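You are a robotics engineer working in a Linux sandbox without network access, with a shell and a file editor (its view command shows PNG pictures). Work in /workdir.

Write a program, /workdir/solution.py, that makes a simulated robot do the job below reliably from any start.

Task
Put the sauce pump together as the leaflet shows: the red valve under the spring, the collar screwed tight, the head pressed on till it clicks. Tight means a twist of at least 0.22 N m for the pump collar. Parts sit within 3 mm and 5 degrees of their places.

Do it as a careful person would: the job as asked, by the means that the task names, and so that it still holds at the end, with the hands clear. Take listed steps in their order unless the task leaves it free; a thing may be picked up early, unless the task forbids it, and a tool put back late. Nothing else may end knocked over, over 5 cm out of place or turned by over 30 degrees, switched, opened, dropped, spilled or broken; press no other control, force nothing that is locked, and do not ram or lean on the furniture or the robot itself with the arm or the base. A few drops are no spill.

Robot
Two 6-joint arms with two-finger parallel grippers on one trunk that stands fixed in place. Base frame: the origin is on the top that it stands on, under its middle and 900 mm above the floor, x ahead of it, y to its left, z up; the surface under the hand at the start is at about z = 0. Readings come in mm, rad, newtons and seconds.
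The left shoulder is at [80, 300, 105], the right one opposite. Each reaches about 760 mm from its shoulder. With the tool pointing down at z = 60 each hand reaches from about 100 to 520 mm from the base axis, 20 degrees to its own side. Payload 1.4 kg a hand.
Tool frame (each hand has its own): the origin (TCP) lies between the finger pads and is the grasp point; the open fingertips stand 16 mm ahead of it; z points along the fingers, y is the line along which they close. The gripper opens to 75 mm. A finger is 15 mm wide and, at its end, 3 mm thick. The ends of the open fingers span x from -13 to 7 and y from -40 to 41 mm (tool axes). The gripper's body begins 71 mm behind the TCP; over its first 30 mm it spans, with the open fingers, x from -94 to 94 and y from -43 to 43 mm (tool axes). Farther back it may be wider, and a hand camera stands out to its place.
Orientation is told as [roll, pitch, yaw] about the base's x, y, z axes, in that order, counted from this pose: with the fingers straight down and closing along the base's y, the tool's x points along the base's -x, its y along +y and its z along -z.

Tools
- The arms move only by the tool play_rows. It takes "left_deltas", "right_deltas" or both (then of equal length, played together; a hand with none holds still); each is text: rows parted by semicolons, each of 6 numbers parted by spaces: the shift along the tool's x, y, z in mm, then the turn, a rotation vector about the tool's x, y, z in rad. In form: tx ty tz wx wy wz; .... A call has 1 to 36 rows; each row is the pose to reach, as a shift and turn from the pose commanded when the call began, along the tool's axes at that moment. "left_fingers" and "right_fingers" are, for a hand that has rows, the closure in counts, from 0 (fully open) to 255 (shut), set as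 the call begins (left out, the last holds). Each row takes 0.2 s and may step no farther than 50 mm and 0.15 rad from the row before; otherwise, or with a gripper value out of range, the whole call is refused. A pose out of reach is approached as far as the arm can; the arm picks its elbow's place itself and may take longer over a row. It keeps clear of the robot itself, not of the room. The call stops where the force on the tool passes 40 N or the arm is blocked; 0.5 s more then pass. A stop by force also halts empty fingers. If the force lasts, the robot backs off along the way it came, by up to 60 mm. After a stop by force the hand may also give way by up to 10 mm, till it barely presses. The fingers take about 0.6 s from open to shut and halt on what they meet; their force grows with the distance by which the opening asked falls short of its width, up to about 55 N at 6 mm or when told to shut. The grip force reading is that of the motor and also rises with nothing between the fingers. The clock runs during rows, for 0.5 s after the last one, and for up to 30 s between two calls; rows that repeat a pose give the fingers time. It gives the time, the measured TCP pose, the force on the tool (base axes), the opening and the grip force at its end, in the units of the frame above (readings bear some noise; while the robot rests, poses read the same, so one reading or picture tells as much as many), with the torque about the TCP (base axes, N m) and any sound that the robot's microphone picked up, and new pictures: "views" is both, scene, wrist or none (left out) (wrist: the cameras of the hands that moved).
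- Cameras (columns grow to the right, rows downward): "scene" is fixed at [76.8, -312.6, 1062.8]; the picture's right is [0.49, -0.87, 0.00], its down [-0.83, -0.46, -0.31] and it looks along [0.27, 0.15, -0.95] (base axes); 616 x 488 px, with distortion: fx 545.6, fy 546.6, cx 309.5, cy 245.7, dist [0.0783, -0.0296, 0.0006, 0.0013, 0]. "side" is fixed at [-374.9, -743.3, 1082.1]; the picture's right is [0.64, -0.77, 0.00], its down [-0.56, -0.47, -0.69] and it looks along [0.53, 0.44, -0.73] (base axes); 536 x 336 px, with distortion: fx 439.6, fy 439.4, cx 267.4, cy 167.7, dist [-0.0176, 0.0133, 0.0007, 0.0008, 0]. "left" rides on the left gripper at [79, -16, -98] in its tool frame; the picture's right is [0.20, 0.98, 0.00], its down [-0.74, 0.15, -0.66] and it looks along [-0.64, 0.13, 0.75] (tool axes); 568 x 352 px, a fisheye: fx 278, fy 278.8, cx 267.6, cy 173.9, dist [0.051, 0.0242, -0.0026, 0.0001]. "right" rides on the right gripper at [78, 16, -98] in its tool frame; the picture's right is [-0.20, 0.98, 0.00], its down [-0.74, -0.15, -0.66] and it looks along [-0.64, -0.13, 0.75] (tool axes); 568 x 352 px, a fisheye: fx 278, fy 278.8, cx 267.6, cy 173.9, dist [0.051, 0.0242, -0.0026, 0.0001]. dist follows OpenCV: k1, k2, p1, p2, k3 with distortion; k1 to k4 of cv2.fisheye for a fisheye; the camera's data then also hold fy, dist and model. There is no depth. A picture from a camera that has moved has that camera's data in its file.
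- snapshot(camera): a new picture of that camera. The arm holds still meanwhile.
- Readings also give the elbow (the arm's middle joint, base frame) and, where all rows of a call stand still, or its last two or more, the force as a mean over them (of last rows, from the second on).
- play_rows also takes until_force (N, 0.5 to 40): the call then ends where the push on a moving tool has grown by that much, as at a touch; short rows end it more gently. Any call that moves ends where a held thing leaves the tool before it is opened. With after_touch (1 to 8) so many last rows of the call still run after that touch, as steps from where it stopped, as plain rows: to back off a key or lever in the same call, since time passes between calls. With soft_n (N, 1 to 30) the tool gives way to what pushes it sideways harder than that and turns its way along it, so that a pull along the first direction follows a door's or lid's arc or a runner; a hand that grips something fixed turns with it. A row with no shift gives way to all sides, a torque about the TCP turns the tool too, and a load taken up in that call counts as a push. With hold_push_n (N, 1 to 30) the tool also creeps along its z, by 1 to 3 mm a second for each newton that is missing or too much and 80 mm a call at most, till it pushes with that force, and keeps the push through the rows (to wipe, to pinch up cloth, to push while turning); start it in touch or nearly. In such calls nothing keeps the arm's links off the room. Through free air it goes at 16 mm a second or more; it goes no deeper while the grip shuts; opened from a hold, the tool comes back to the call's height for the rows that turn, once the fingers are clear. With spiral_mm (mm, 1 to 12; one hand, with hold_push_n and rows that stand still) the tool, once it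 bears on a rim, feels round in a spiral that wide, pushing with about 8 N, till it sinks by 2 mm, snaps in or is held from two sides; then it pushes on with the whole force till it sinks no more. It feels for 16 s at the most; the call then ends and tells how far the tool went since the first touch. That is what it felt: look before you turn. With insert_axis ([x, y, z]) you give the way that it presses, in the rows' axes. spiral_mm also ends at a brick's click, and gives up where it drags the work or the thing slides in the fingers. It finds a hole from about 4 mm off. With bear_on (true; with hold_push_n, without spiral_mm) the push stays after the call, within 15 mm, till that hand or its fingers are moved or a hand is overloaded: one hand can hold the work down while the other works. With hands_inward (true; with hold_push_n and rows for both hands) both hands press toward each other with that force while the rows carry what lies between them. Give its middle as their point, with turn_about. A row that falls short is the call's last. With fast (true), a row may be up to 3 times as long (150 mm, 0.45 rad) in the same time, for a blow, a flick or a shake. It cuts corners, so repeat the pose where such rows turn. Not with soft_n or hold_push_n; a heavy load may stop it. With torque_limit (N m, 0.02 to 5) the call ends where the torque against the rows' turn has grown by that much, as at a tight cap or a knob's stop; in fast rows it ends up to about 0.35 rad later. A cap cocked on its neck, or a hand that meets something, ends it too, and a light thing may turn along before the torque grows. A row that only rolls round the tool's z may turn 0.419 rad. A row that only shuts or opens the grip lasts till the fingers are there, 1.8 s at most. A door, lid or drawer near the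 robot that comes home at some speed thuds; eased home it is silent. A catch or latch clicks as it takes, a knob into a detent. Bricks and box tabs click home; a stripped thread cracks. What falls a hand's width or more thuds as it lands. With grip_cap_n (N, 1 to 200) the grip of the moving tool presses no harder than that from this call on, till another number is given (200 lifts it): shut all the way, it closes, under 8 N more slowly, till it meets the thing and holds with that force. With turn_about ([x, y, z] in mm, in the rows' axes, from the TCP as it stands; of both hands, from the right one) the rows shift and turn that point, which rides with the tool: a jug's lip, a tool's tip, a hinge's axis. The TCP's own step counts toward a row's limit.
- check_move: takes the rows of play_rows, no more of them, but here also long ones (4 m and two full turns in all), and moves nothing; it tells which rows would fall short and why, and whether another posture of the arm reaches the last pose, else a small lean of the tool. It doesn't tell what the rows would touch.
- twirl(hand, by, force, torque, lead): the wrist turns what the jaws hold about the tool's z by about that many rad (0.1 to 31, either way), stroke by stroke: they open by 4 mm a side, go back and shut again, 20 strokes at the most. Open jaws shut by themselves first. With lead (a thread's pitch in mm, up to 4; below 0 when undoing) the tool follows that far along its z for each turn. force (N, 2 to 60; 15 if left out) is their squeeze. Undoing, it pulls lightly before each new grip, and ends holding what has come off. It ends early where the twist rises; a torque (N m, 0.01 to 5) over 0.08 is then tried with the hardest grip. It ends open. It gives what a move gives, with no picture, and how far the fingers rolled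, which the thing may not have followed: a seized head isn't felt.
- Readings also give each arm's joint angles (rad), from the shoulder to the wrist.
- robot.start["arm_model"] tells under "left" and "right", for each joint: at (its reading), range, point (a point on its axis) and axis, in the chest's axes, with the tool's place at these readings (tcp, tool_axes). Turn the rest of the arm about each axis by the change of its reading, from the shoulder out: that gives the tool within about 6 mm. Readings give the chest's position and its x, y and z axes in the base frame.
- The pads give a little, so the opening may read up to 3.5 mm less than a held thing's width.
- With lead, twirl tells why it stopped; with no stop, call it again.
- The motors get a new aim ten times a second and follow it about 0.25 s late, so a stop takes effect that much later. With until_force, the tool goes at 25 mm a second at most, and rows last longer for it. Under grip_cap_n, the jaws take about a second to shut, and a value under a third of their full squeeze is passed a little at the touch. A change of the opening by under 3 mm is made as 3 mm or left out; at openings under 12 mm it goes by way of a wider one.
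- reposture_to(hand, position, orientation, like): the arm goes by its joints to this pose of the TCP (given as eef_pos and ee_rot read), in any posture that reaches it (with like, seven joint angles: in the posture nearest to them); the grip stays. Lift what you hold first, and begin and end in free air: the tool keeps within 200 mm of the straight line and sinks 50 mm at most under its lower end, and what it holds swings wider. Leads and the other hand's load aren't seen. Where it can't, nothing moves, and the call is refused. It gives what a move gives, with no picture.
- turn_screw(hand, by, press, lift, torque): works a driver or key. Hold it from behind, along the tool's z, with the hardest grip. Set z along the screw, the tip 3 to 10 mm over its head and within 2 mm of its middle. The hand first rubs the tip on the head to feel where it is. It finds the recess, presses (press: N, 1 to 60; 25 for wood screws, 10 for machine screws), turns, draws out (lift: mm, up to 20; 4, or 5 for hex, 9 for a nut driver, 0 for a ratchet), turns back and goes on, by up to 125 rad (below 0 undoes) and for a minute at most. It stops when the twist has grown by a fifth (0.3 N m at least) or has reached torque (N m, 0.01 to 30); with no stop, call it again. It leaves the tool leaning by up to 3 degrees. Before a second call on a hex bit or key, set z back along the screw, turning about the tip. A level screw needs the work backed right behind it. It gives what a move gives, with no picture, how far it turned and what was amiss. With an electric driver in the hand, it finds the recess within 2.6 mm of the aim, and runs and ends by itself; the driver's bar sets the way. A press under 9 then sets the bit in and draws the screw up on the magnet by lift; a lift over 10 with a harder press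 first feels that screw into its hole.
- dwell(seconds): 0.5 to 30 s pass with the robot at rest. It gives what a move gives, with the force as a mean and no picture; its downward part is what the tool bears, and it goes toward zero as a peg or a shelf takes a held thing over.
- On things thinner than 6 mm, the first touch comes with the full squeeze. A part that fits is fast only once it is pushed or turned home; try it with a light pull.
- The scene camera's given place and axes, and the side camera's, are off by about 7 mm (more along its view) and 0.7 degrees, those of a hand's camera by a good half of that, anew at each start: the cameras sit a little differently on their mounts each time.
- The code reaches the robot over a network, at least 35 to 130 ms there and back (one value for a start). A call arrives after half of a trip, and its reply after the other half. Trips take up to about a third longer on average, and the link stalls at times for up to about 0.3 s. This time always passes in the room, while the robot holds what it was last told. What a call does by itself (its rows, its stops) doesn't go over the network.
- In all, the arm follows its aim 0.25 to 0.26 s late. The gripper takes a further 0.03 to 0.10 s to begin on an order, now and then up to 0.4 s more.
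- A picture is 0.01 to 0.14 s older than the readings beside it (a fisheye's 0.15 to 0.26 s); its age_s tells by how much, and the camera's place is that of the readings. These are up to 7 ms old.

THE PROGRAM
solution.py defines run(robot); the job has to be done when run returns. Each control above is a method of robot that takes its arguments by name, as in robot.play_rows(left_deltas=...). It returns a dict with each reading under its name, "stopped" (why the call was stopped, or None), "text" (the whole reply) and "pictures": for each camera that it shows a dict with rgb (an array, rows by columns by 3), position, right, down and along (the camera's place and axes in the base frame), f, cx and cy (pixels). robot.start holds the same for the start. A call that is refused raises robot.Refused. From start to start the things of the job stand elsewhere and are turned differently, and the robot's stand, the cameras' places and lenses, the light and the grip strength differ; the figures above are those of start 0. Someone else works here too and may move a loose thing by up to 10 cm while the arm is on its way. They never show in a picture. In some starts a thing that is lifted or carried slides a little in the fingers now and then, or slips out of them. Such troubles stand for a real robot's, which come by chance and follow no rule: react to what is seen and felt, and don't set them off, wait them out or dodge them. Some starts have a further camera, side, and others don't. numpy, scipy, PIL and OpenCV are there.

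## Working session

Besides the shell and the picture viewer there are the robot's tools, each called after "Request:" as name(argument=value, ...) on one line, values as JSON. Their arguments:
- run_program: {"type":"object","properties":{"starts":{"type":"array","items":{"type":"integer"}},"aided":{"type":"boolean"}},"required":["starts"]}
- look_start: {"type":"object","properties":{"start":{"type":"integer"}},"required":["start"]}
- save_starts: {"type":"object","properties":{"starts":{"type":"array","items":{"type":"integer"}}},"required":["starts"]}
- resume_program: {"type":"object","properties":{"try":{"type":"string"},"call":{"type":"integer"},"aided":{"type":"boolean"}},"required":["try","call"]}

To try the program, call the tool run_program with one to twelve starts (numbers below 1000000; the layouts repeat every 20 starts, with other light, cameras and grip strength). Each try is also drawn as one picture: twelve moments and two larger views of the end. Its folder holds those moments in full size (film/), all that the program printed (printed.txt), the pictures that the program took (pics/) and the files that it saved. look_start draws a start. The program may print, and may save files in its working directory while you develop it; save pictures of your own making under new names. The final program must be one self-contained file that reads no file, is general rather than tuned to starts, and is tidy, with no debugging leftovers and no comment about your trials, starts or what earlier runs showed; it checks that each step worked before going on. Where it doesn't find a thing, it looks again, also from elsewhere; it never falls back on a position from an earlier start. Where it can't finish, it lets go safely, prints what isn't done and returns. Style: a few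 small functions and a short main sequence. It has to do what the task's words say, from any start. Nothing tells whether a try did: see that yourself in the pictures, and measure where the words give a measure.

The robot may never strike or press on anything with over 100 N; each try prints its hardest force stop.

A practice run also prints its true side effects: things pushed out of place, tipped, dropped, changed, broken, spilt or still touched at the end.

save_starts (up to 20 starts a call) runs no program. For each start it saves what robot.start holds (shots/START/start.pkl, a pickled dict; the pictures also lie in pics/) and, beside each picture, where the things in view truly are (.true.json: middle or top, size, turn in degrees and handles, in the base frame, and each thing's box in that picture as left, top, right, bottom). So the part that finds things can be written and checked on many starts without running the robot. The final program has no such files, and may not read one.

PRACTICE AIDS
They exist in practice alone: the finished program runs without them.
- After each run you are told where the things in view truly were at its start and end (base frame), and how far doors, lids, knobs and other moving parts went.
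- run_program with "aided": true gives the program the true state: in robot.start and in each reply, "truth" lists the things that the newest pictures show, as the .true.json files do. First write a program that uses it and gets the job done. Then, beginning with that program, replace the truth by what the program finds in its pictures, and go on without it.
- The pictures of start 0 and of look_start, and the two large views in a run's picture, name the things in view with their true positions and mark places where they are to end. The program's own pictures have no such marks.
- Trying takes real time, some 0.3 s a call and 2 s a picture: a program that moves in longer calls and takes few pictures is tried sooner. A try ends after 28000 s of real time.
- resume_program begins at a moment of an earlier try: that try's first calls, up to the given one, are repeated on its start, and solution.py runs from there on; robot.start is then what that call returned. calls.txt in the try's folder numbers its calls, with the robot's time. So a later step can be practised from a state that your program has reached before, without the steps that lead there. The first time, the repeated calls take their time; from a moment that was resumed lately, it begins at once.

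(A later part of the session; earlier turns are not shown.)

```bash
cd /workdir; cat src/g_work.py src/h_main.py
```

```text
# ---------------------------------------------------------------- handling parts

def plan_carry(bench, part):
    """The first carry of the best way to the pump, and whether it ends there or at a stop on the board."""
    @cache
    def stops():
        spots = free_spots(part, bench.board, things)
        return [np.concatenate(column) for column in
                zip(*(stop for spot in spots for stop in stops_at(spot, arms, part, bench.board, grasps, things)))]

    def takings(some):
        sunk = shift(np.clip(place(resting(part, part.pose, bench.board) - part.pose), -6, 0))
        return np.array([ease_at_rest(arms, sunk @ start, some, things) for start in starts])

    arms, grasps, things, starts = bench.arms, grasps_of(part), bench.things(part, pump=2), same_poses(part, part.pose)
    if np.max(takings(grasps) + grasps.merits) < GRAZING / 2:
        grasps = max((grasps_of(part, heading, more) for heading in (0, -5, 5) for more in (0, -3, 3)),
                     key=lambda some: np.max(takings(some) + some.merits))
    taking, step = takings(grasps), len(SPINS) // part.turns
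    at_pump = ease_at_pump(arms, part, bench.crock.pose, grasps, bench.things(part))
    plain = (tilt(grasps.tools) > 120 * DEG) & ((part.name == "barrel") | ~steep(arms[0], grasps))
    for anyhow, count in ((False, 0), (False, 1), (True, 0), (False, 2), (True, 1), (True, 2)):
        ends = bench.crock.pose @ SPINS[::step]
        putting = spun(np.where(plain | anyhow, at_pump, -np.inf))[::step]
        for _ in range(count):
            ends, leaving, retaking = stops()
            putting = leaving + (retaking + putting.max(0) + grasps.merits).max((1, 2, 3), keepdims=True)
        carry = best_carry(arms, grasps, starts, taking, ends, putting)
        if carry.score > GRAZING / 2 + min(0, np.max(taking + grasps.merits)):
            break
    if not np.isfinite(carry.score):
        raise Trouble(f"the {part.name} lies where no hand can take it")
    return carry, count == 0


def approach(bench, arm, tool, thing, covers, point):
    """Brings the open hand near a tool pose; returns the move by which its own camera corrects a point of a thing."""
    bench.park(bench.rig.other(arm))
    bench.travel(arm, arm.model.solve(tool @ shift(-BACK_OFF * Z)))
    pose, score = glimpse(bench.look(arm.name), thing, point, covers + [bench.board])
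    move = place(pose @ shift(point)) - place(thing.pose @ shift(point))
    if score < 0.15 or norm(move) > 9:
        raise Trouble(f"the {thing.name} is not where it was")
    return shift(move)


def close_on(arm, tool, width):
    arm.slide(tool @ shift(-14 * Z), opening=min(75, width + SPARE))
    if arm.settle(tool, PINCH, 6) > 6:
        raise Trouble("something is in the fingers' way")
    arm.grip(0)
    if not -5 < arm.opening() - width < 3:
        raise Trouble("the fingers did not close on the part as they should")


def take(bench, part, carry):
    arm = carry.arm
    start = approach(bench, arm, carry.start @ carry.tool, part.at(carry.start), bench.covers(part),
                     place(carry.tool @ shift(PINCH))) @ carry.start
    close_on(arm, start @ carry.tool, carry.width)
    hold = inv(arm.pose()) @ start
    arm.load, arm.source, arm.hold = part, start, shift(-Y * place(hold @ carry.tool @ shift(PINCH))[1]) @ hold


def let_go(arm):
    arm.load = None
    arm.grip(min(75, arm.opening() + SPARE))
    arm.slide(arm.pose() @ shift(-BACK_OFF * Z))


def set_down(bench, arm, pose):
    tool = pose @ inv(arm.hold)
    if norm(to_row(inv(tool) @ arm.pose()) / [50, 50, 50, 0.1, 0.1, 0.1]) > 1:
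        bench.travel(arm, arm.model.solve(shift(LIFT * Z) @ tool))
    arm.settle(shift(12 * Z) @ tool, PINCH)
    arm.lower(shift(-6 * Z) @ tool, PINCH, 5)
    let_go(arm)


def watch(bench, arm, height, tools=()):
    """Sets the other arm's camera on the pump, along the line on which this arm's fingers close; it leaves room for these tool poses."""
    target, other, side = place(bench.crock.pose @ shift(height * Z)), bench.rig.other(arm), arm.pose()[:3, 1]
    side = side * np.sign(side @ (place(other.model.links(other.joints())[0]) - target))
    then = [joints for joints in map(arm.model.solve, tools) if room(joints) > 0]
    if not bench.take_post(other, target, 22 if height > 150 else 30, 190, side, then):
        raise Trouble("the other hand cannot watch the pump")


def both_views(bench, arm):
    return [bench.look(arm.name), bench.look(bench.rig.other(arm).name)]


def landmark(bench, target):
    """A part of the pump together with the fitted ones that show where it is; with its freedoms and the other things."""
    names = {"barrel": ["lid"], "plunger": ["collar", "first ring", "second ring"]}.get(target.name, [])
    others = [bench.parts[name] for name in names if bench.parts[name] in bench.fitted]
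    sway, spin = ((0.8 if others else 2.5), 0) if target.name == "plunger" else (0.4, 1.5)
    loose = freedoms((2.5, 2.5, 0.3 if target.name == "crock" else 1.5), (sway, sway, spin), (NECK_TOP - target.seat) * Z)
    return Thing(target.name, joined(target, *others), target.pose), loose, bench.covers(target, *others)


def sight_on_pump(bench, arm, part, loose, pivot, target, height):
    """With both hands' cameras: how a part lies at the pump and how well that fits. The pump's pose is brought up to
    date by the target, as this arm has it."""
    marks, marks_loose, covers = landmark(bench, target)
    views, held, tries = both_views(bench, arm), part is arm.load, []
    for wide in (1, 3):
        tries.append(fit_pair(views, [part, marks], [wide * loose, marks_loose], [pivot, height * Z],
                              [cover for cover in covers if cover is not part], wide, riding=not held))
        if min(score for _, score in tries[0]) > 0.3:
            break
    (pose, score), (seen, sure) = max(tries, key=lambda fits: fits[0][1] * fits[1][1] * (1.25 if fits is tries[0] else 1))
    if sure < 0.08 or target is bench.crock and norm(place(seen - target.pose)) > 9:
        raise Trouble(f"the {target.name} is not where it was")
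    neck, spin = shift((NECK_TOP - target.seat) * Z), turn(Z, yaw(inv(target.pose) @ seen))
    bench.move_pump(shift(place((seen - target.pose) @ neck)) @ target.pose @ spin @ inv(target.pose))
    target.pose = seen if target.name == "plunger" else target.pose
    return pose if held else target.pose @ inv(seen) @ pose, score


def sight(bench, arm, gate, entered=False):
    """Brings the poses of the held part and of the pump up to date."""
    part, pivot = arm.load, place(inv(arm.hold) @ shift(PINCH))[2] * Z
    turns = (7, 7, 7) if part.name == "head" else (2, 2, 2) if part.name == "lid" else (0.8, 2, 0.8)
    loose = freedoms((1.5, 0.4, 1.5), turns, pivot, arm.hold[:3, :3])
    pose, score = sight_on_pump(bench, arm, part, loose, pivot, bench.parts[gate.target], gate.other)
    if score > 0.2:
        part.pose, arm.hold = pose, inv(arm.pose()) @ pose
    elif not entered:
        raise Trouble(f"the {part.name} is not in the fingers as it should be")


def offset(bench, part, gate):
    """Where the part's rim is, seen from the rim that it has to pass, in the crock's axes."""
    return place(part.pose @ shift(gate.own * Z) - bench.parts[gate.target].pose @ shift(gate.other * Z)) @ bench.crock.pose[:3, :3]


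def tool_at(bench, arm, gate, spin, away):
    """The tool's pose that holds the part upright, with its rim this far from the gate's."""
    at_gate = shift(place(bench.parts[gate.target].pose @ shift(gate.other * Z) - bench.crock.pose)) @ bench.crock.pose
    return at_gate @ shift(away - gate.own * Z) @ spin @ inv(arm.hold)


def line_up(bench, arm, gate, spin, away):
    """Brings the held part just over a gate."""
    for within in (0.9, 1.2, 1.5, 1.5):
        goal, point = tool_at(bench, arm, gate, spin, away), place(arm.hold @ shift(gate.own * Z))
        if norm(to_row(inv(arm.pose()) @ goal) / [8, 8, 8, 0.025, 0.025, 0.025]) > 1:
            arm.slide(goal)
        arm.arrive(point, place(goal @ shift(point)))
        sight(bench, arm, gate)
        if norm((offset(bench, arm.load, gate) - away) * [1, 1, 0.25]) < within and tilt(inv(bench.crock.pose) @ arm.load.pose) < 2.5 * DEG:
            break


def enter(bench, arm, gate, spin, away, force):
    """Lowers the held part through a gate, feeling about if it meets the rim; tells whether it is through."""
    def lower(push):
        goal = tool_at(bench, arm, gate, spin, offset(bench, part, gate) * [1, 1, 0] - gate.depth * Z)
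        return gate.depth - arm.lower(goal, point, push)

    def is_in(felt):
        sight(bench, arm, gate, entered=True)
        return bench.rig.snaps > snaps or min(felt, -offset(bench, part, gate)[2]) > gate.inside

    part, point, snaps = arm.load, place(arm.hold @ shift(gate.own * Z)), bench.rig.snaps
    arm.arrive(point, place(tool_at(bench, arm, gate, spin, away) @ shift(point)), HOVER + gate.narrows + 2)
    sunk = lower(force)
    for radius in gate.feel:
        if sunk < gate.inside + 0.6 and bench.rig.snaps == snaps:
            arm.wiggle(point, radius)
            sunk = lower(force)
    return is_in(sunk) or norm(offset(bench, part, gate)[:2]) < gate.catch and is_in(lower(part.force))


def insert(bench, arm, spin):
    """Leads the held part through its gates, lifting it and looking again whenever it stays on a rim."""
    part = arm.load
    low = bench.crock.pose @ spin @ shift(lowest_hold(part, inv(arm.hold)) * Z) @ inv(arm.hold)
    watch(bench, arm, part.mouth, [shift(-20 * Z) @ low, low @ shift(-BACK_OFF * Z)])
    sight(bench, arm, part.gates[0])
    for gate in part.gates:
        for attempt in range(8):
            away = np.sqrt(max(attempt - 1, 0)) * turn(Z, 2.4 * attempt)[:3, 0] / 2 + (HOVER + gate.blocked * (attempt == 0)) * Z
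            turned = spin @ turn(Z, DEG * np.sign(attempt) * (-1) ** attempt * (part.name == "lid"))
            line_up(bench, arm, gate, turned, away)
            if enter(bench, arm, gate, turned, away, gate.force + min(attempt, 3) * 2 * (gate.catch > 0)):
                break
            arm.slide(shift((HOVER + 6 - offset(bench, part, gate)[2]) * bench.rig.up) @ arm.pose())
        else:
            raise Trouble(f"the {part.name} does not go in")


def straighten(bench, arm, spin):
    """Sets the held head square on the stem, which leaves it some play."""
    part, gate = arm.load, arm.load.gates[0]
    for _ in range(4):
        sight(bench, arm, gate, entered=True)
        if norm(to_row(inv(bench.crock.pose @ spin) @ part.pose)[3:]) < 1.5 * DEG:
            break
        arm.settle(tool_at(bench, arm, gate, spin, offset(bench, part, gate) * Z), place(arm.hold))


def push_down(bench, arm, spin):
    """Takes the held part down the pump as far as the fingers can, leaves it there and looks how it sits."""
    part, low = arm.load, lowest_hold(arm.load, inv(arm.hold))
    beyond, force = 12 if low == part.seat else 4, 7 if part.name == "head" and bench.rig.snaps else part.force
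    play = [1.5, 1.5, 0] if part.peg else [9, 9, 0]
    goal = np.clip(place(inv(bench.crock.pose) @ part.pose), np.negative(play), play) + (low - beyond) * Z
    for last in (False, False, True):
        left = arm.lower(bench.crock.pose @ shift(goal) @ spin @ inv(arm.hold), place(arm.hold), force)
        if left < beyond + 5 or last or not part.peg:
            break
        arm.wiggle(place(arm.hold), 2.5, force / 2)
    if part.name == "head":
        watch(bench, arm, part.mouth, [arm.pose() @ shift(-BACK_OFF * Z)])
        straighten(bench, arm, spin)
    let_go(arm)
    if part.name in SUNK:
        part.pose = bench.crock.pose @ shift(bench.height(part) * Z)
    else:
        inspect(bench, arm, part)


def inspect(bench, arm, part):
    """Finds how a part sits on the pump."""
    target = bench.parts[part.gates[-1].target]
    watch(bench, arm, (part.seat + part.grips[0][0] + min(part.mouth, BARREL_TOP)) / 2)
    height = max(bench.height(part), part.seat)
    part.pose = bench.crock.pose @ turn(Z, yaw(inv(bench.crock.pose) @ part.pose)) @ shift(height * Z)
    loose = freedoms((0.7, 0.7, 4), (part.sway, part.sway, part.sway * (part.turns < 24)), part.middle)
    part.pose, score = sight_on_pump(bench, arm, part, loose, min(part.mouth - height, part.length) * Z, target, part.gates[-1].other)
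    if score < 0.15:
        raise Trouble(f"the {part.name} is not to be seen on the pump")


def bring(bench, part):
    """Puts a loose part on the pump, or else lays it where that can be done from."""
    carry, to_pump = plan_carry(bench, part)
    take(bench, part, carry)
    carry.arm.slide(shift(LIFT * Z) @ carry.arm.pose(), 8)
    if to_pump:
        spin = inv(bench.crock.pose) @ carry.end
        bench.travel(carry.arm, carry.arm.model.solve(carry.end @ shift(arrival(part) * Z) @ inv(carry.arm.hold)))
        insert(bench, carry.arm, spin)
        push_down(bench, carry.arm, spin)
    else:
        set_down(bench, carry.arm, carry.end)
        bench.find_again(part)


def push_again(bench, part):
    """Takes a new hold of a part that is on the pump but not home."""
    sleeves = [bench.parts[name] for name in ("barrel", "collar") if part.name == "lid" and bench.parts[name] in bench.fitted]
    grasps, things, crock = grasps_of(part), bench.things(part, *sleeves), bench.crock.pose
    start = part.pose if part.turns < 24 else crock @ shift(bench.height(part) * Z)
    end = crock @ turn(Z, yaw(inv(crock) @ start) - wrap(yaw(inv(crock) @ start), 2 * np.pi / part.turns))
    carry = best_carry(bench.arms, grasps, [start], [ease_at_rest(bench.arms, start, grasps, things)],
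                       [end], ease_at_pump(bench.arms, part, end, grasps, things)[None])
    if not np.isfinite(carry.score):
        raise Trouble(f"no hand can push the {part.name} home")
    take(bench, part, carry)
    if part.name == "lid":
        carry.arm.slide(shift(8 * bench.rig.up) @ carry.arm.pose())
        insert(bench, carry.arm, inv(crock) @ end)
    push_down(bench, carry.arm, inv(crock) @ end)


def press(bench, barrel):
    """Presses the barrel home, with the fingertips on its rim."""
    lid, clear, low = bench.parts["lid"], bench.height(barrel) + barrel.length + 20, BARREL_TOP - 6
    options = axis_grasps(bench.arms, bench.crock.pose, (15, 22, 30, 40, 50), (clear + 6, low + 12), 30, bench.things(barrel))
    arm, tools, scores = max(options, key=lambda option: option[2].max())
    if not np.isfinite(scores.max()):
        raise Trouble("no hand can press on the barrel")
    tool, up = tools[scores.argmax()], bench.rig.up
    bench.move_pump(approach(bench, arm, tool, lid, bench.covers(lid), 20 * Z))
    aim = shift(place(bench.crock.pose - tool @ shift(FINGERTIP))) @ tool
    arm.slide(shift(clear * up) @ aim, opening=24)
    arm.settle(shift((clear - 8) * up) @ aim, FINGERTIP)
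    left = arm.lower(shift(low * up) @ aim, FINGERTIP, barrel.force)
    arm.slide(shift(15 * Z) @ arm.pose())
    arm.slide(arm.pose() @ shift(-35 * Z), opening=75)
    if left < 2.5:
        barrel.pose = None
        raise Trouble("there is no barrel in the lid")
    barrel.pose = bench.crock.pose @ shift((low + left - 2 - barrel.length) * Z)
    inspect(bench, arm, barrel)


def turn_stroke(arm, path):
    """Turns what the fingers hold along these joints, at last in small steps; tells whether it took a firm twist."""
    path = path + arm.aim - path[0]
    stopped = arm.play([*path[1:], path[-1]], torque_limit=0.3)["stopped"]
    for _ in range(10 if stopped else 0):
        at = norm(path - arm.aim, axis=1).argmin()
        if arm.reading("torque") @ arm.rig.up > TIGHT or at == len(path) - 1:
            break
        arm.play([arm.aim + (path[at + 1] - path[at]) / 2] * 2, trust=0)
    tight = arm.reading("torque") @ arm.rig.up > TIGHT
    arm.play([arm.joints()] * 2)
    return tight


def screw_tight(bench, collar):
    """Turns the collar stroke by stroke, with the hand leaning past the stem, until it takes a firm twist."""
    def sweep(option):
        runs = np.tile(option[2], 2) > GRAZING / 2
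        lengths = [np.argmin(np.append(runs[start:start + 25], False)) for start in range(72)]
        start = max(range(72), key=lambda start: (lengths[start], np.tile(option[2], 2)[start:start + lengths[start]].sum()))
        return option[0], option[1][np.arange(start, start + lengths[start])[::-1] % 72]

    options = axis_grasps(bench.arms, bench.crock.pose, (15, 22, 30), [127], 58, bench.things(collar))
    arm, tools = max(map(sweep, options), key=lambda option: len(option[1]))
    if len(tools) < 6:
        raise Trouble("no hand has room to turn the collar")
    tools = approach(bench, arm, tools[len(tools) // 2], collar, bench.covers(collar), collar.middle) @ tools
    path = arm.model.solve(tools)
    arm.slide(tools[len(tools) // 2], opening=58)
    for _ in range(int(1700 / (5 * len(tools) - 5))):
        arm.play(path[norm(path - arm.joints(), axis=1).argmin()::-1])
        arm.settle(tools[0], PINCH)
        arm.grip(0)
        arm.slide(shift(-1.5 * bench.rig.up) @ arm.pose(), trust=0)
        tight = turn_stroke(arm, path)
        arm.grip(58)
        if tight:
            arm.slide(arm.pose() @ shift(-BACK_OFF * Z), opening=75)
            collar.pose = bench.crock.pose @ shift((collar.seat + 1) * Z)
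            return arm
    raise Trouble("the collar does not come tight")


def is_home(bench, part):
    local = inv(bench.crock.pose) @ part.pose
    level = abs(local[2, 2]) > np.cos(part.lean * DEG)
    return -5 < bench.height(part) - part.seat < part.spare and level and (part.name != "head" or bench.rig.snaps and abs(yaw(local)) < 3 * DEG)


def free_hands(bench):
    """Leaves what a hand holds on the pump if it is there, or else where it came from."""
    for arm in bench.arms:
        arm.ease_off()
        if arm.load and not bench.on_pump(arm.load) and arm.load not in bench.fitted:
            if norm(place(arm.load.pose - bench.crock.pose)[:2]) < 60:
                arm.slide(shift(np.clip(arrival(arm.load) - bench.height(arm.load), 0, LIFT) * Z) @ arm.pose())
            bench.park(bench.rig.other(arm))
            set_down(bench, arm, arm.source)
        elif arm.load or arm.opening() < 70:
            let_go(arm)


def advance(bench, part):
    """Does what is next needed to get a part into its place; tells whether it is there now."""
    tight = part.name != "collar"
    if not bench.on_pump(part):
        bring(bench, part)
    elif part.name == "barrel":
        press(bench, part)
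    elif part.name == "collar" and bench.height(part) < part.free:
        inspect(bench, screw_tight(bench, part), part)
        tight = True
    elif not is_home(bench, part):
        push_again(bench, part)
    if not (bench.on_pump(part) and is_home(bench, part) and tight):
        return False
    bench.fitted.append(part)
    bench.seat(bench.fitted[:-1] if part.name in SUNK else bench.fitted)
    return True


def keep_seated(bench, lid):
    """Sets the lid back if it has left its seat, as it lifts with whatever sticks in it; tells whether it was there."""
    pose, stand = bench.find_lid()
    local = inv(stand) @ pose
    if local[2, 3] + 57 * tilt(local) < lid.seat + 6.8:
        return True
    if bench.parts["collar"] in bench.fitted:
        lid.grips = ((31, 46), (27, 46))
        grasps_of.cache_clear()
    lid.pose, bench.crock.pose = pose, stand
    try:
        push_again(bench, lid)
    finally:
        bench.seat(bench.fitted)
    return False


def persist(bench, step, part):
    """Repeats a step until it tells that the part is in its place, and looks afresh whenever something goes wrong."""
    troubled = False
    for arm in bench.arms:
        arm.mishaps.clear()
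    for _ in range(12):
        try:
            if troubled:
                free_hands(bench)
                bench.survey_again(part)
            troubled, bench.errand = False, None
            if step(bench, part):
                return
        except SETBACKS as trouble:
            print(f"Looking again, as {trouble}.")
            if bench.errand and not troubled:
                bench.errand[0].mishaps.append(bench.errand[1])
            troubled = True
    raise Trouble(f"the {part.name} would not go into its place")


def mount(bench, part):
    persist(bench, advance, part)
    if part.name in ("plunger", "head"):
        persist(bench, keep_seated, bench.parts["lid"])
    print(f"The {part.name} is in its place.")
# ---------------------------------------------------------------- the job

def stand_clear(bench):
    """Lets go of whatever is held and takes the hands away, as far as that can be done."""
    for step in (lambda: free_hands(bench), *(lambda arm=arm: bench.park(arm) for arm in bench.arms)):
        try:
            step()
        except SETBACKS as trouble:
            print(f"The hands may not be clear, as {trouble}.")


def run(robot):
    cv2.setNumThreads(0)
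    bench = Bench(robot)
    steps = list(bench.parts.values())[1:]
    try:
        bench.survey()
        for part in steps:
            mount(bench, part)
        print("The pump is together.")
    except SETBACKS as trouble:
        print(f"Stopping, as {trouble}. Not done: {', '.join(part.name for part in steps if part not in bench.fitted)}.")
    stand_clear(bench)
```

```bash
cd /workdir; cat src/a_core.py
```

```text
"""Puts the sauce pump together: lid, barrel, valve, spring, plunger, collar, two rings and the head.

Lengths are in mm and angles in rad. A pose is a 4x4 matrix in the base frame; most helpers also take stacks of them.
"""
import itertools
from contextlib import suppress
from dataclasses import dataclass, replace
from functools import cache, cached_property, lru_cache

import cv2
import numpy as np
from numpy.linalg import inv, norm
from scipy.spatial import ConvexHull
from scipy.spatial.transform import Rotation

X, Y, Z = np.eye(3)
DEG = np.pi / 180


class Trouble(Exception):
    """A step did not work out."""


class NoWay(Trouble):
    """There is no free way to a place."""


SETBACKS = Trouble, ValueError, IndexError  # the latter two come of pictures or poses that nothing can be made of


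# ---------------------------------------------------------------- geometry

def shift(vector):
    vector = np.asarray(vector, float)
    pose = np.tile(np.eye(4), vector.shape[:-1] + (1, 1))
    pose[..., :3, 3] = vector
    return pose


def turn(axis, angle):
    vector = np.asarray(angle, float)[..., None] * axis
    pose = shift(0 * vector)
    pose[..., :3, :3] = Rotation.from_rotvec(vector.reshape(-1, 3)).as_matrix().reshape(vector.shape + (3,))
    return pose


def from_row(row):
    """The pose for a shift and a rotation vector."""
    return shift(row[..., :3]) @ turn(row[..., 3:], 1.0)


def to_row(pose):
    return np.concatenate([pose[..., :3, 3], Rotation.from_matrix(pose[..., :3, :3]).as_rotvec()], -1)


def place(pose):
    return pose[..., :3, 3]


def yaw(pose):
    return np.arctan2(pose[..., 1, 0], pose[..., 0, 0])


def tilt(pose):
    return np.arccos(np.clip(pose[..., 2, 2], -1, 1))


def apply(pose, points):
    return points @ np.swapaxes(pose[..., :3, :3], -1, -2) + pose[..., None, :3, 3]


def unit(vector):
    return vector / np.maximum(norm(vector, axis=-1, keepdims=True), 1e-9)


def wrap(angle, period=2 * np.pi):
    return (angle + period / 2) % period - period / 2


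def grid(*values):
    return [mesh.ravel() for mesh in np.meshgrid(*values, indexing="ij")]


def robust_step(residuals, x, rounds=8):
    """Improves x, whose prior is the unit normal, by one linearisation; residuals well over 0.5 count as outliers."""
    here = residuals(x)
    slopes = np.transpose([(residuals(x + 1e-3 * axis) - here) / 1e-3 for axis in np.eye(len(x))])
    step = 0 * x
    for _ in range(rounds):
        weighted = slopes.T * (1 / (1 + ((here + slopes @ step) / 0.5) ** 2))
        step = -np.linalg.solve(weighted @ slopes + np.eye(len(x)), weighted @ here + x)
    return x + step


def tool_pose(position, heading, lean, roll=0.0):
    """The fingers point down, swung by lean towards the compass direction heading."""
    return shift(position) @ turn(Z, heading) @ turn(Y, np.pi - lean) @ turn(Z, roll)


# ---------------------------------------------------------------- kinematics

SIDES = {"left": 1, "right": -1}
LOWEST = np.array([-2.58, -1.535, 0.6, -1.535, 0.035, -2.059])  # a straighter elbow is too unsteady
HIGHEST = np.array([2.58, 2.059, 3.054, 1.535, 3.106, 2.059])
BACKLASH = np.array([0.04, 0.03, 0, 0.1, 0.18, 0.18]) * DEG  # how far a joint trails its reading
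STICTION = np.array([0.08, 0.2, 0.12, 0.56, 0.53, 0.55]) * DEG  # how far the reading trails the command
COMPLIANCE = np.array([0.2, 0.18, 0.14, 2.1, 2.1, 2.1]) * DEG / 1000  # how far a joint yields to each N mm
RUN_UP = np.array([0.35, 0.5, 0.7, 0, 0, 0]) * DEG  # a swing that gets the big joints sliding
UPPER_ARM, FOREARM, WRIST, HAND = np.array([[0, 0, 264], [-60, 0, 245], [0, 0, 73.7], [44, 0, 166.5]])
PINCH = np.array([-1.0, 0, 8])  # the point of the pads that is laid on a part's axis
FINGERTIP = np.array([0, 0, 14.5])
BULGES = np.array([(x, y, z) for x, half, zs in ((-99, 47, (-101, -52)), (98, 36, (-122, -80))) for y in (-half, 0, half) for z in zs])


def links(side, joints):
    """Frames of shoulder, elbow, forearm's end, wrist and tool; side is 1 for the left arm and -1 for the right."""
    q = np.moveaxis(joints, -1, 0)
    shoulder = shift([60, 300 * side, 105]) @ turn(Z, -side * q[0]) @ shift(20 * X) @ turn(Y, q[1])
    elbow = shoulder @ shift(UPPER_ARM) @ turn(Y, q[2])
    forearm = elbow @ shift(FOREARM) @ turn(Y, q[3])
    wrist = forearm @ shift(WRIST) @ turn(X, side * (np.pi / 2 - q[4]))
    return shoulder, elbow, forearm, wrist, wrist @ turn(Z, -side * q[5]) @ shift(HAND)


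def solve_joints(side, tool):
    """Inverse kinematics; NaN where the arm is too short."""
    wrist = place(tool @ shift(-HAND)) - [60, 300 * side, 105]
    heading = np.arctan2(wrist[..., 1], wrist[..., 0])
    axes = turn(Z, -heading) @ tool
    pitch = np.arctan2(axes[..., 0, 2], axes[..., 2, 2]) % (2 * np.pi)
    out = norm(wrist[..., :2], axis=-1) - 20 - WRIST[2] * np.sin(pitch)
    up = wrist[..., 2] - WRIST[2] * np.cos(pitch)
    a, b, crank = norm(UPPER_ARM), norm(FOREARM), np.arctan2(FOREARM[0], FOREARM[2])
    cosine = (out ** 2 + up ** 2 - a * a - b * b) / (2 * a * b)
    bend = np.arccos(np.where(abs(cosine) <= 1, cosine, np.nan))
    shoulder = np.arctan2(out, up) - np.arctan2(b * np.sin(bend), a + b * cosine)
    return np.stack([-side * heading, shoulder, bend - crank, pitch - shoulder - bend + crank,
                     np.pi / 2 + side * np.arcsin(np.clip(axes[..., 1, 2], -1, 1)),
                     -side * np.arctan2(axes[..., 1, 0], axes[..., 1, 1])], -1)


# ---------------------------------------------------------------- cameras

def camera_pose(picture):
    pose = shift(picture["position"])
    pose[:3, :3] = Rotation.from_matrix(np.transpose([picture[key] for key in ("right", "down", "along")])).as_matrix()
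    return pose


@dataclass(eq=False)
class View:
    """A picture with its camera's pose and with the joints, tool poses and openings of both arms at that moment."""
    camera: str
    picture: dict
    pose: np.ndarray
    joints: dict
    hands: dict
    balance: np.ndarray  # the gains that take the camera's colour cast away

    def project(self, points, pose=None):
        pose = self.pose if pose is None else pose
        x, y, z = np.moveaxis((points - place(pose)) @ pose[:3, :3], -1, 0)
        lens = self.picture
        if lens["model"] == "fisheye":
            radius = np.hypot(x, y) + 1e-9
            angle = np.minimum(np.arctan2(radius, z), 1.6)
            scale = angle * np.polyval([*lens["dist"][3::-1], 1], angle ** 2) / radius
            u, v = x * scale, y * scale
        else:
            k1, k2, p1, p2, k3 = lens["dist"]
            x, y = x / np.maximum(z, 1), y / np.maximum(z, 1)
            square = np.minimum(x * x + y * y, 1.5)
            scale = np.polyval([k3, k2, k1, 1], square)
            u = x * scale + 2 * p1 * x * y + p2 * (square + 2 * x * x)
            v = y * scale + 2 * p2 * x * y + p1 * (square + 2 * y * y)
        return np.stack([lens["f"] * u + lens["cx"], lens["fy"] * v + lens["cy"]], -1)

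    def move_to(self, pose):
        """Takes the hand's camera, and that hand with it, to lie elsewhere."""
        tool, opening = self.hands[self.camera]
        self.pose, self.hands[self.camera] = pose, (pose @ inv(self.pose) @ tool, opening)

    def rays(self, pixels):
        """Unit directions in the camera's frame."""
        lens = self.picture
        matrix = np.array([[lens["f"], 0, lens["cx"]], [0, lens["fy"], lens["cy"]], [0, 0, 1]])
        undistort = cv2.fisheye.undistortPoints if lens["model"] == "fisheye" else cv2.undistortPoints
        flat = undistort(np.array(pixels, float).reshape(-1, 1, 2), matrix, np.array(lens["dist"], float))[:, 0]
        return unit(np.c_[flat, np.ones(len(flat))])


def sample(image, pixels):
    """Interpolated values; NaN outside the picture."""
    flat = np.ascontiguousarray(pixels, np.float32).reshape(-1, 2)
    rows = np.resize(flat, (len(flat) // 512 + 1, 512, 2))
    values = cv2.remap(image, rows, None, cv2.INTER_LINEAR, borderValue=[np.nan] * 4)
    return values.reshape(-1, *image.shape[2:])[:len(flat)].reshape(pixels.shape[:-1] + image.shape[2:])


def pixels_across(view, points, outwards, along, pose=None):
    """Pixels of edge points, and the edge's unit normals in the picture on the side that outwards points to."""
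    pixels, out, ahead = (view.project(points + 0.2 * step, pose) for step in (0, outwards, along))
    normals = unit(ahead - pixels)[..., ::-1] * [1, -1]
    return pixels, normals * np.where(((out - pixels) * normals).sum(-1, keepdims=True) < 0, -1, 1)


def strongest_step(strength, offsets, spread):
    """For each row of edge strengths: the offset of the best peak near zero, and that peak's height."""
    strength = np.nan_to_num(strength)
    before, here, after = strength[:, :-2], strength[:, 1:-1], strength[:, 2:]
    peaks = np.where((here >= before) & (here > after) & (before != 0) & (after != 0), np.maximum(here, 0), 0)
    best = np.arange(len(peaks)), (np.sqrt(peaks) * np.exp(-0.5 * (offsets[1:-1] / spread) ** 2)).argmax(1)
    bulge = np.minimum(before[best] - 2 * here[best] + after[best], -1e-9)
    fraction = np.clip(0.5 * (before[best] - after[best]) / bulge, -0.5, 0.5)
    return offsets[1:-1][best[1]] + fraction * (offsets[1] - offsets[0]), peaks[best]


# ---------------------------------------------------------------- arms

class ArmModel:
    """How an arm and its camera truly lie at given readings.

    The error holds 6 joint offsets, 6 numbers for the camera's mount, the shoulder's sag and a shift of the base."""

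    def __init__(self, side, mount, error):
        self.side, self.mount, self.error = side, mount @ from_row(error[6:12]), error
        home = solve_joints(side, tool_pose([400, 297 * side, 130], 0, 0))
        wrong, right = place(links(side, np.array([home + self.offsets(home), home]))[-1])
        self.base = shift(error[13:] + right - wrong)

    def offsets(self, joints):
        return self.error[:6] + (self.error[12] + 0.002) * (np.sin(joints[..., 1:2]) - 0.3) * np.eye(6)[1]

    def links(self, joints):
        return [self.base @ link for link in links(self.side, joints + self.offsets(joints))]

    def tool(self, joints):
        return self.links(joints)[-1]

    def solve(self, tool):
        joints = solve_joints(self.side, inv(self.base) @ tool)
        return joints - self.offsets(joints - self.error[:6])


def room(joints, wide=70):
    """How far these joints are from the nearest limit. The wrist also has to stay ahead of the shoulder's upright axis,
    and the hand's bulges that wide of the upper arm's."""
    shoulder, *_, tool = links(1, np.nan_to_num(joints))
    bulges = apply(inv(shoulder) @ tool, BULGES)
    apart = norm(bulges - np.clip(bulges, 0, UPPER_ARM), axis=-1).min(-1)
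    pitches = np.cumsum(joints[..., 1:4], -1)
    ahead = np.sin(pitches) @ [UPPER_ARM[2], FOREARM[2], WRIST[2]] + FOREARM[0] * np.cos(pitches[..., 1])
    limits = np.minimum(joints - LOWEST, HIGHEST - joints).min(-1)
    return np.nan_to_num(np.min([limits, (ahead - 25) / 200, (apart - wide) / 200], axis=0), nan=-9)


class Arm:
    """One arm: its readings, and moves to true poses."""

    def __init__(self, rig, name, side):
        self.rig, self.name, self.side = rig, name, side
        self.read_joints = solve_joints(side, self.read_pose())
        self.slack, self.extra = np.zeros((2, 6))  # the backlash taken up, and what commands have on top to beat friction
        self.aim = self.joints()  # where the present command takes the joints if nothing is in the way
        self.drawn_mount = inv(self.read_pose()) @ camera_pose(rig.robot.start["pictures"][name])
        self.model = ArmModel(side, self.drawn_mount, np.zeros(16))
        self.load = self.hold = self.source = None  # the part in the fingers, its pose in the tool's frame, where it was
        self.mishaps = []  # joints at or on the way to which something went wrong

    def reading(self, key):
        return np.array(self.rig.reply[f"{self.name}_{key}"])

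    def read_pose(self):
        roll, pitch, heading = self.reading("ee_rot")
        return shift(self.reading("eef_pos")) @ turn(Z, heading) @ turn(Y, pitch) @ turn(X, roll) @ turn(Y, np.pi)

    def update(self):
        moved = solve_joints(self.side, self.read_pose()) - self.read_joints
        self.slack, self.read_joints = np.clip(self.slack + moved, -BACKLASH, BACKLASH), self.read_joints + moved
        if self.load:
            self.load.pose = self.pose() @ self.hold

    def joints(self):
        return self.read_joints - self.slack

    def pose(self):
        return self.model.tool(self.joints())

    def opening(self):
        return float(self.reading("opening"))

    def rows(self, commands):
        """As text: the rows that lead from the first of these joints through the others."""
        tools = links(self.side, np.array(commands))[-1]
        rows = to_row(inv(tools[0]) @ tools[1:])
        for before, row in itertools.pairwise(rows):
            row[3:] -= 2 * np.pi * unit(row[3:]) * (norm(row[3:] - before[3:]) > np.pi)
        return ";".join(" ".join(f"{value:.4f}" for value in row) for row in rows)

    def play(self, path, opening=None, gain=6, trust=1.0, **options):
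        """One call through these joints, allowing for backlash and stiction.

        Trust is how far the readings after it tell where the command lies; in touch they do not."""
        most, commands = BACKLASH + STICTION, [self.aim + self.extra]
        for before, joints in itertools.pairwise([self.aim, *path]):
            self.extra = np.clip(self.extra + gain * (joints - before), -most, most)
            commands.extend(self.between(commands[-1], joints + self.extra, 1.15))
        if opening is not None:
            options[self.name + "_fingers"] = int(round(255 * (1 - opening / 75)))
        reply = self.rig.call("play_rows", **{self.name + "_deltas": self.rows(commands)}, **options)
        if reply["stopped"]:
            self.extra, trust = self.slack, 1.0
        self.aim = path[-1] + trust * (self.joints() - path[-1])
        if self.load and self.opening() < 4:
            lost, self.load = self.load, None
            raise Trouble(f"the {lost.name} slipped out of the fingers")
        return reply

    def between(self, start, end, stride=1.0):
        """Evenly spaced joints after start, up to end; with a stride of about 1 they can be rows."""
        tools = links(self.side, np.linspace(start, end, 17))[-1]
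        moves = to_row(inv(tools[:-1]) @ tools[1:])
        count = 16 * max(norm(moves[:, :3], axis=1).max() / 33, norm(moves[:, 3:], axis=1).max() / 0.095) / stride
        return np.linspace(start, end, int(count) + 2)[1:]

    def through(self, waypoints):
        """Joints that lead through the waypoints and wait at each, as the arm would else cut the corner."""
        return np.vstack([[*self.between(a, b), b, b] for a, b in itertools.pairwise([self.joints(), *waypoints])])

    def swing(self, *waypoints, **options):
        path = self.through(waypoints)
        for rows in np.array_split(path, len(path) // 25 + 1):
            stopped = self.play(rows, **options)["stopped"]
            if stopped or norm(self.at(PINCH) - self.at(PINCH, rows[-1])) > 30:
                raise Trouble(f"the {self.name} arm was stopped on its way")

    def line(self, goal, step=15.0):
        """Joints along the straight way to a tool pose."""
        start = self.pose()
        move = to_row(inv(start) @ goal)
        count = min(26, int(max(norm(move[:3]) / step, norm(move[3:]) / 0.08)) + 1)
        path = self.model.solve(start @ from_row(np.linspace(0, 1, count + 1)[1:, None] * move))
        if np.isnan(path).any():
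            raise Trouble(f"a place is out of the {self.name} arm's reach")
        return path

    def slide(self, goal, step=15.0, **options):
        path = self.line(goal, step)
        return self.play([*path, path[-1], path[-1]], **options)

    def at(self, point, joints=None):
        """Where a point of the tool's frame is, or would be at these joints."""
        return place(self.model.tool(self.joints() if joints is None else joints) @ shift(point))

    def slopes(self, point):
        """How it moves with each joint."""
        return (self.at(point, self.joints() + 1e-4 * np.eye(6)) - self.at(point)) / 1e-4

    def reach(self, point, targets):
        """Joints that take it to these near places by shoulder and elbow alone; the wrist would stick."""
        joints, steps = np.tile(self.aim, (len(targets), 1)), inv(self.slopes(point)[:3])
        for _ in range(3):
            joints[:, :3] += (targets - self.at(point, joints)) @ steps
        return joints

    def settle(self, goal, point, step=15.0):
        """Goes straight to a tool pose, and corrects until this point of the tool's frame is in its place or something
        is in the way. Returns how far off it stays."""
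        target = place(goal @ shift(point))
        self.slide(goal, step)
        for within in (1.0, 1.2, 1.5):
            if norm((target - self.at(point)) * [1, 1, 0.6]) > within and norm(self.reading("ft_force")) < 11:
                self.play(self.reach(point, [target] * 2), gain=2, soft_n=30)
        if norm(target - self.at(point)) > 4 and norm(self.reading("ft_force")) < 11:
            self.slide(goal, step)
        return norm(target - self.at(point))

    def arrive(self, point, target, onward=0.0):
        """Brings the point down to a place, and that much onward. The joints always come from the same side, so that
        their friction always leaves them equally far behind."""
        above, *path = self.reach(point, target - np.outer([-6, *np.arange(0, onward, 2), onward], self.rig.up))
        run_up = np.copysign(np.maximum(abs(path[0] - above), RUN_UP), path[0] - above + 1e-4)
        self.play([*(path[0] - np.outer([1, 0.65, 0.35, 0.12], run_up)), *path, path[-1]], trust=0.7 * (not onward), soft_n=30)
        self.slack[:3] = np.copysign(BACKLASH, run_up)[:3]

    def wiggle(self, point, radius, force=0.0):
        """Goes round in a widening spiral, bearing down more as it goes, and comes back to its middle."""
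        share = np.linspace(0, 1, 35)[1:]
        radii, angles = radius * np.minimum(0.3 + 0.9 * share, 5 - 5 * share), 11 * np.pi * share
        across = np.cross(self.rig.up, np.c_[radii * np.cos(angles), radii * np.sin(angles), 0 * share])
        path = self.reach(point, self.at(point) + across - np.outer(2.5 * share - 1, self.rig.up))
        wound = np.outer(force * np.minimum(3 * share, 1), COMPLIANCE * (self.slopes(point) @ self.rig.up))
        self.play(path - wound, trust=0, soft_n=30)
        if force:
            self.ease_off()

    def push(self):
        return self.reading("ft_force") @ self.rig.up

    def lower(self, goal, point, force):
        """Goes straight down to a tool pose or a snap, pushing with about that force at the most, and then eases off.

        The soft joints are wound up just as an upright force bends them, and the point is steered back if it drifts aside
        all the same. Returns how far it stays above its goal."""
        def height(joints=None):
            return (self.at(point, joints) - place(goal @ shift(point))) @ up

        def line(level):
            return self.model.solve(shift(level * up + steer) @ goal)

        up, steer, options = self.rig.up, 0 * Z, {"soft_n": 30} if force <= 15 else {}
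        top, now = height(self.aim), height()
        astray, lag, sliding, snaps = self.aim - line(top), now - top, False, self.rig.snaps
        for call in range(60):
            rises = self.slopes(point) @ up
            bend, give, spare = -COMPLIANCE * rises, COMPLIANCE @ rises ** 2, force - self.push()
            load = min(max(self.push() - 3, 0), max(lag - 1.5, 0) / give * 2)
            if now + 0.3 * load < 0.5 or lag > 2.5 and (spare < 0 or lag > 3 + 1.3 * force * give) or self.rig.snaps > snaps:
                break
            if sliding or lag < 2.5:
                stride, wind = np.clip(min(now / 2 - 4, spare / 2.5 + 3), 2, 6), 0
            else:
                stride, wind = 0, np.clip(0.6 * give * (spare + 2), 1.5, 6)
            level, wound = now - np.clip(lag, 0, 2) - stride, max(lag - 2, 0) + wind
            aim = line(level) + astray * np.clip(1 - (top - level) / 15, 0, 1) + wound * bend / give
            self.play([aim] * 2, gain=0 if call else 6, trust=0, **options)
            sliding, now = now - height() > 0.65 * (stride + wind), height()
            lag, drift = now - level + wound, self.at(point) - place(goal @ shift(point)) - now * up
            steer = np.clip(0.85 * steer - 0.7 * max(norm(drift) - 2, 0) * unit(drift) * (lag > 2.5), -8, 8)
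        if lag > 2.5:
            self.ease_off()
        return height()

    def ease_off(self):
        """Takes the push off what the tool bears on; the readings rise as the arm's links straighten."""
        before, wound = self.at(PINCH), (self.at(PINCH) - self.at(PINCH, self.aim)) @ self.rig.up
        self.play([self.joints()] * 2, gain=0, trust=0)
        for _ in range(2):
            risen, before = (self.at(PINCH) - before) @ self.rig.up, self.at(PINCH)
            if 1.5 < risen < 0.75 * wound:
                self.play([self.joints()] * 2, gain=0, trust=0)
            wound = risen
        if wound > 5:
            self.aim = self.joints()

    def grip(self, opening, **options):
        return self.play([self.aim] * 4, opening, **options)


class Rig:
    """The robot with its newest readings."""

    def __init__(self, robot):
        self.robot, self.reply, self.snaps = robot, robot.start, 0
        self.up = Z  # the direction against which parts are pushed in
        self.arms = {name: Arm(self, name, side) for name, side in SIDES.items()}
        self.scene_error, self.balance = np.zeros(6), {camera: np.ones(3) for camera in ("scene", *SIDES)}

    def call(self, control, **options):
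        try:
            self.reply = getattr(self.robot, control)(**options)
        except self.robot.Refused as refusal:
            raise Trouble(f"{control} was refused: {refusal}") from refusal
        self.snaps += "snap" in str(self.reply.get("heard"))
        for arm in self.arms.values():
            arm.update()
        return self.reply

    def allows(self, arm, waypoints, then=()):
        """Whether the robot, which keeps its arms well apart, would take one along a way and then the other through some joints."""
        other, path = self.other(arm), arm.through(waypoints)
        path = path[::-len(path) // 28][::-1]
        moves = {arm: [*path] + [path[-1]] * len(then), other: [other.aim] * len(path) + [*then]}
        try:
            reply = self.robot.check_move(**{each.name + "_deltas": each.rows([each.aim, *rows]) for each, rows in moves.items()})
        except self.robot.Refused:
            return False
        return "every row is in reach" in reply["text"]

    def look(self, camera):
        picture = self.robot.snapshot(camera=camera)["pictures"][camera]
        if camera in self.arms:
            pose = self.arms[camera].pose() @ self.arms[camera].model.mount
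        else:
            pose = camera_pose(picture) @ from_row(self.scene_error)
        return View(camera, picture, pose, {name: arm.joints() for name, arm in self.arms.items()},
                    {name: (arm.pose(), arm.opening()) for name, arm in self.arms.items()}, self.balance[camera])

    def other(self, arm):
        return self.arms["right" if arm.name == "left" else "left"]
```

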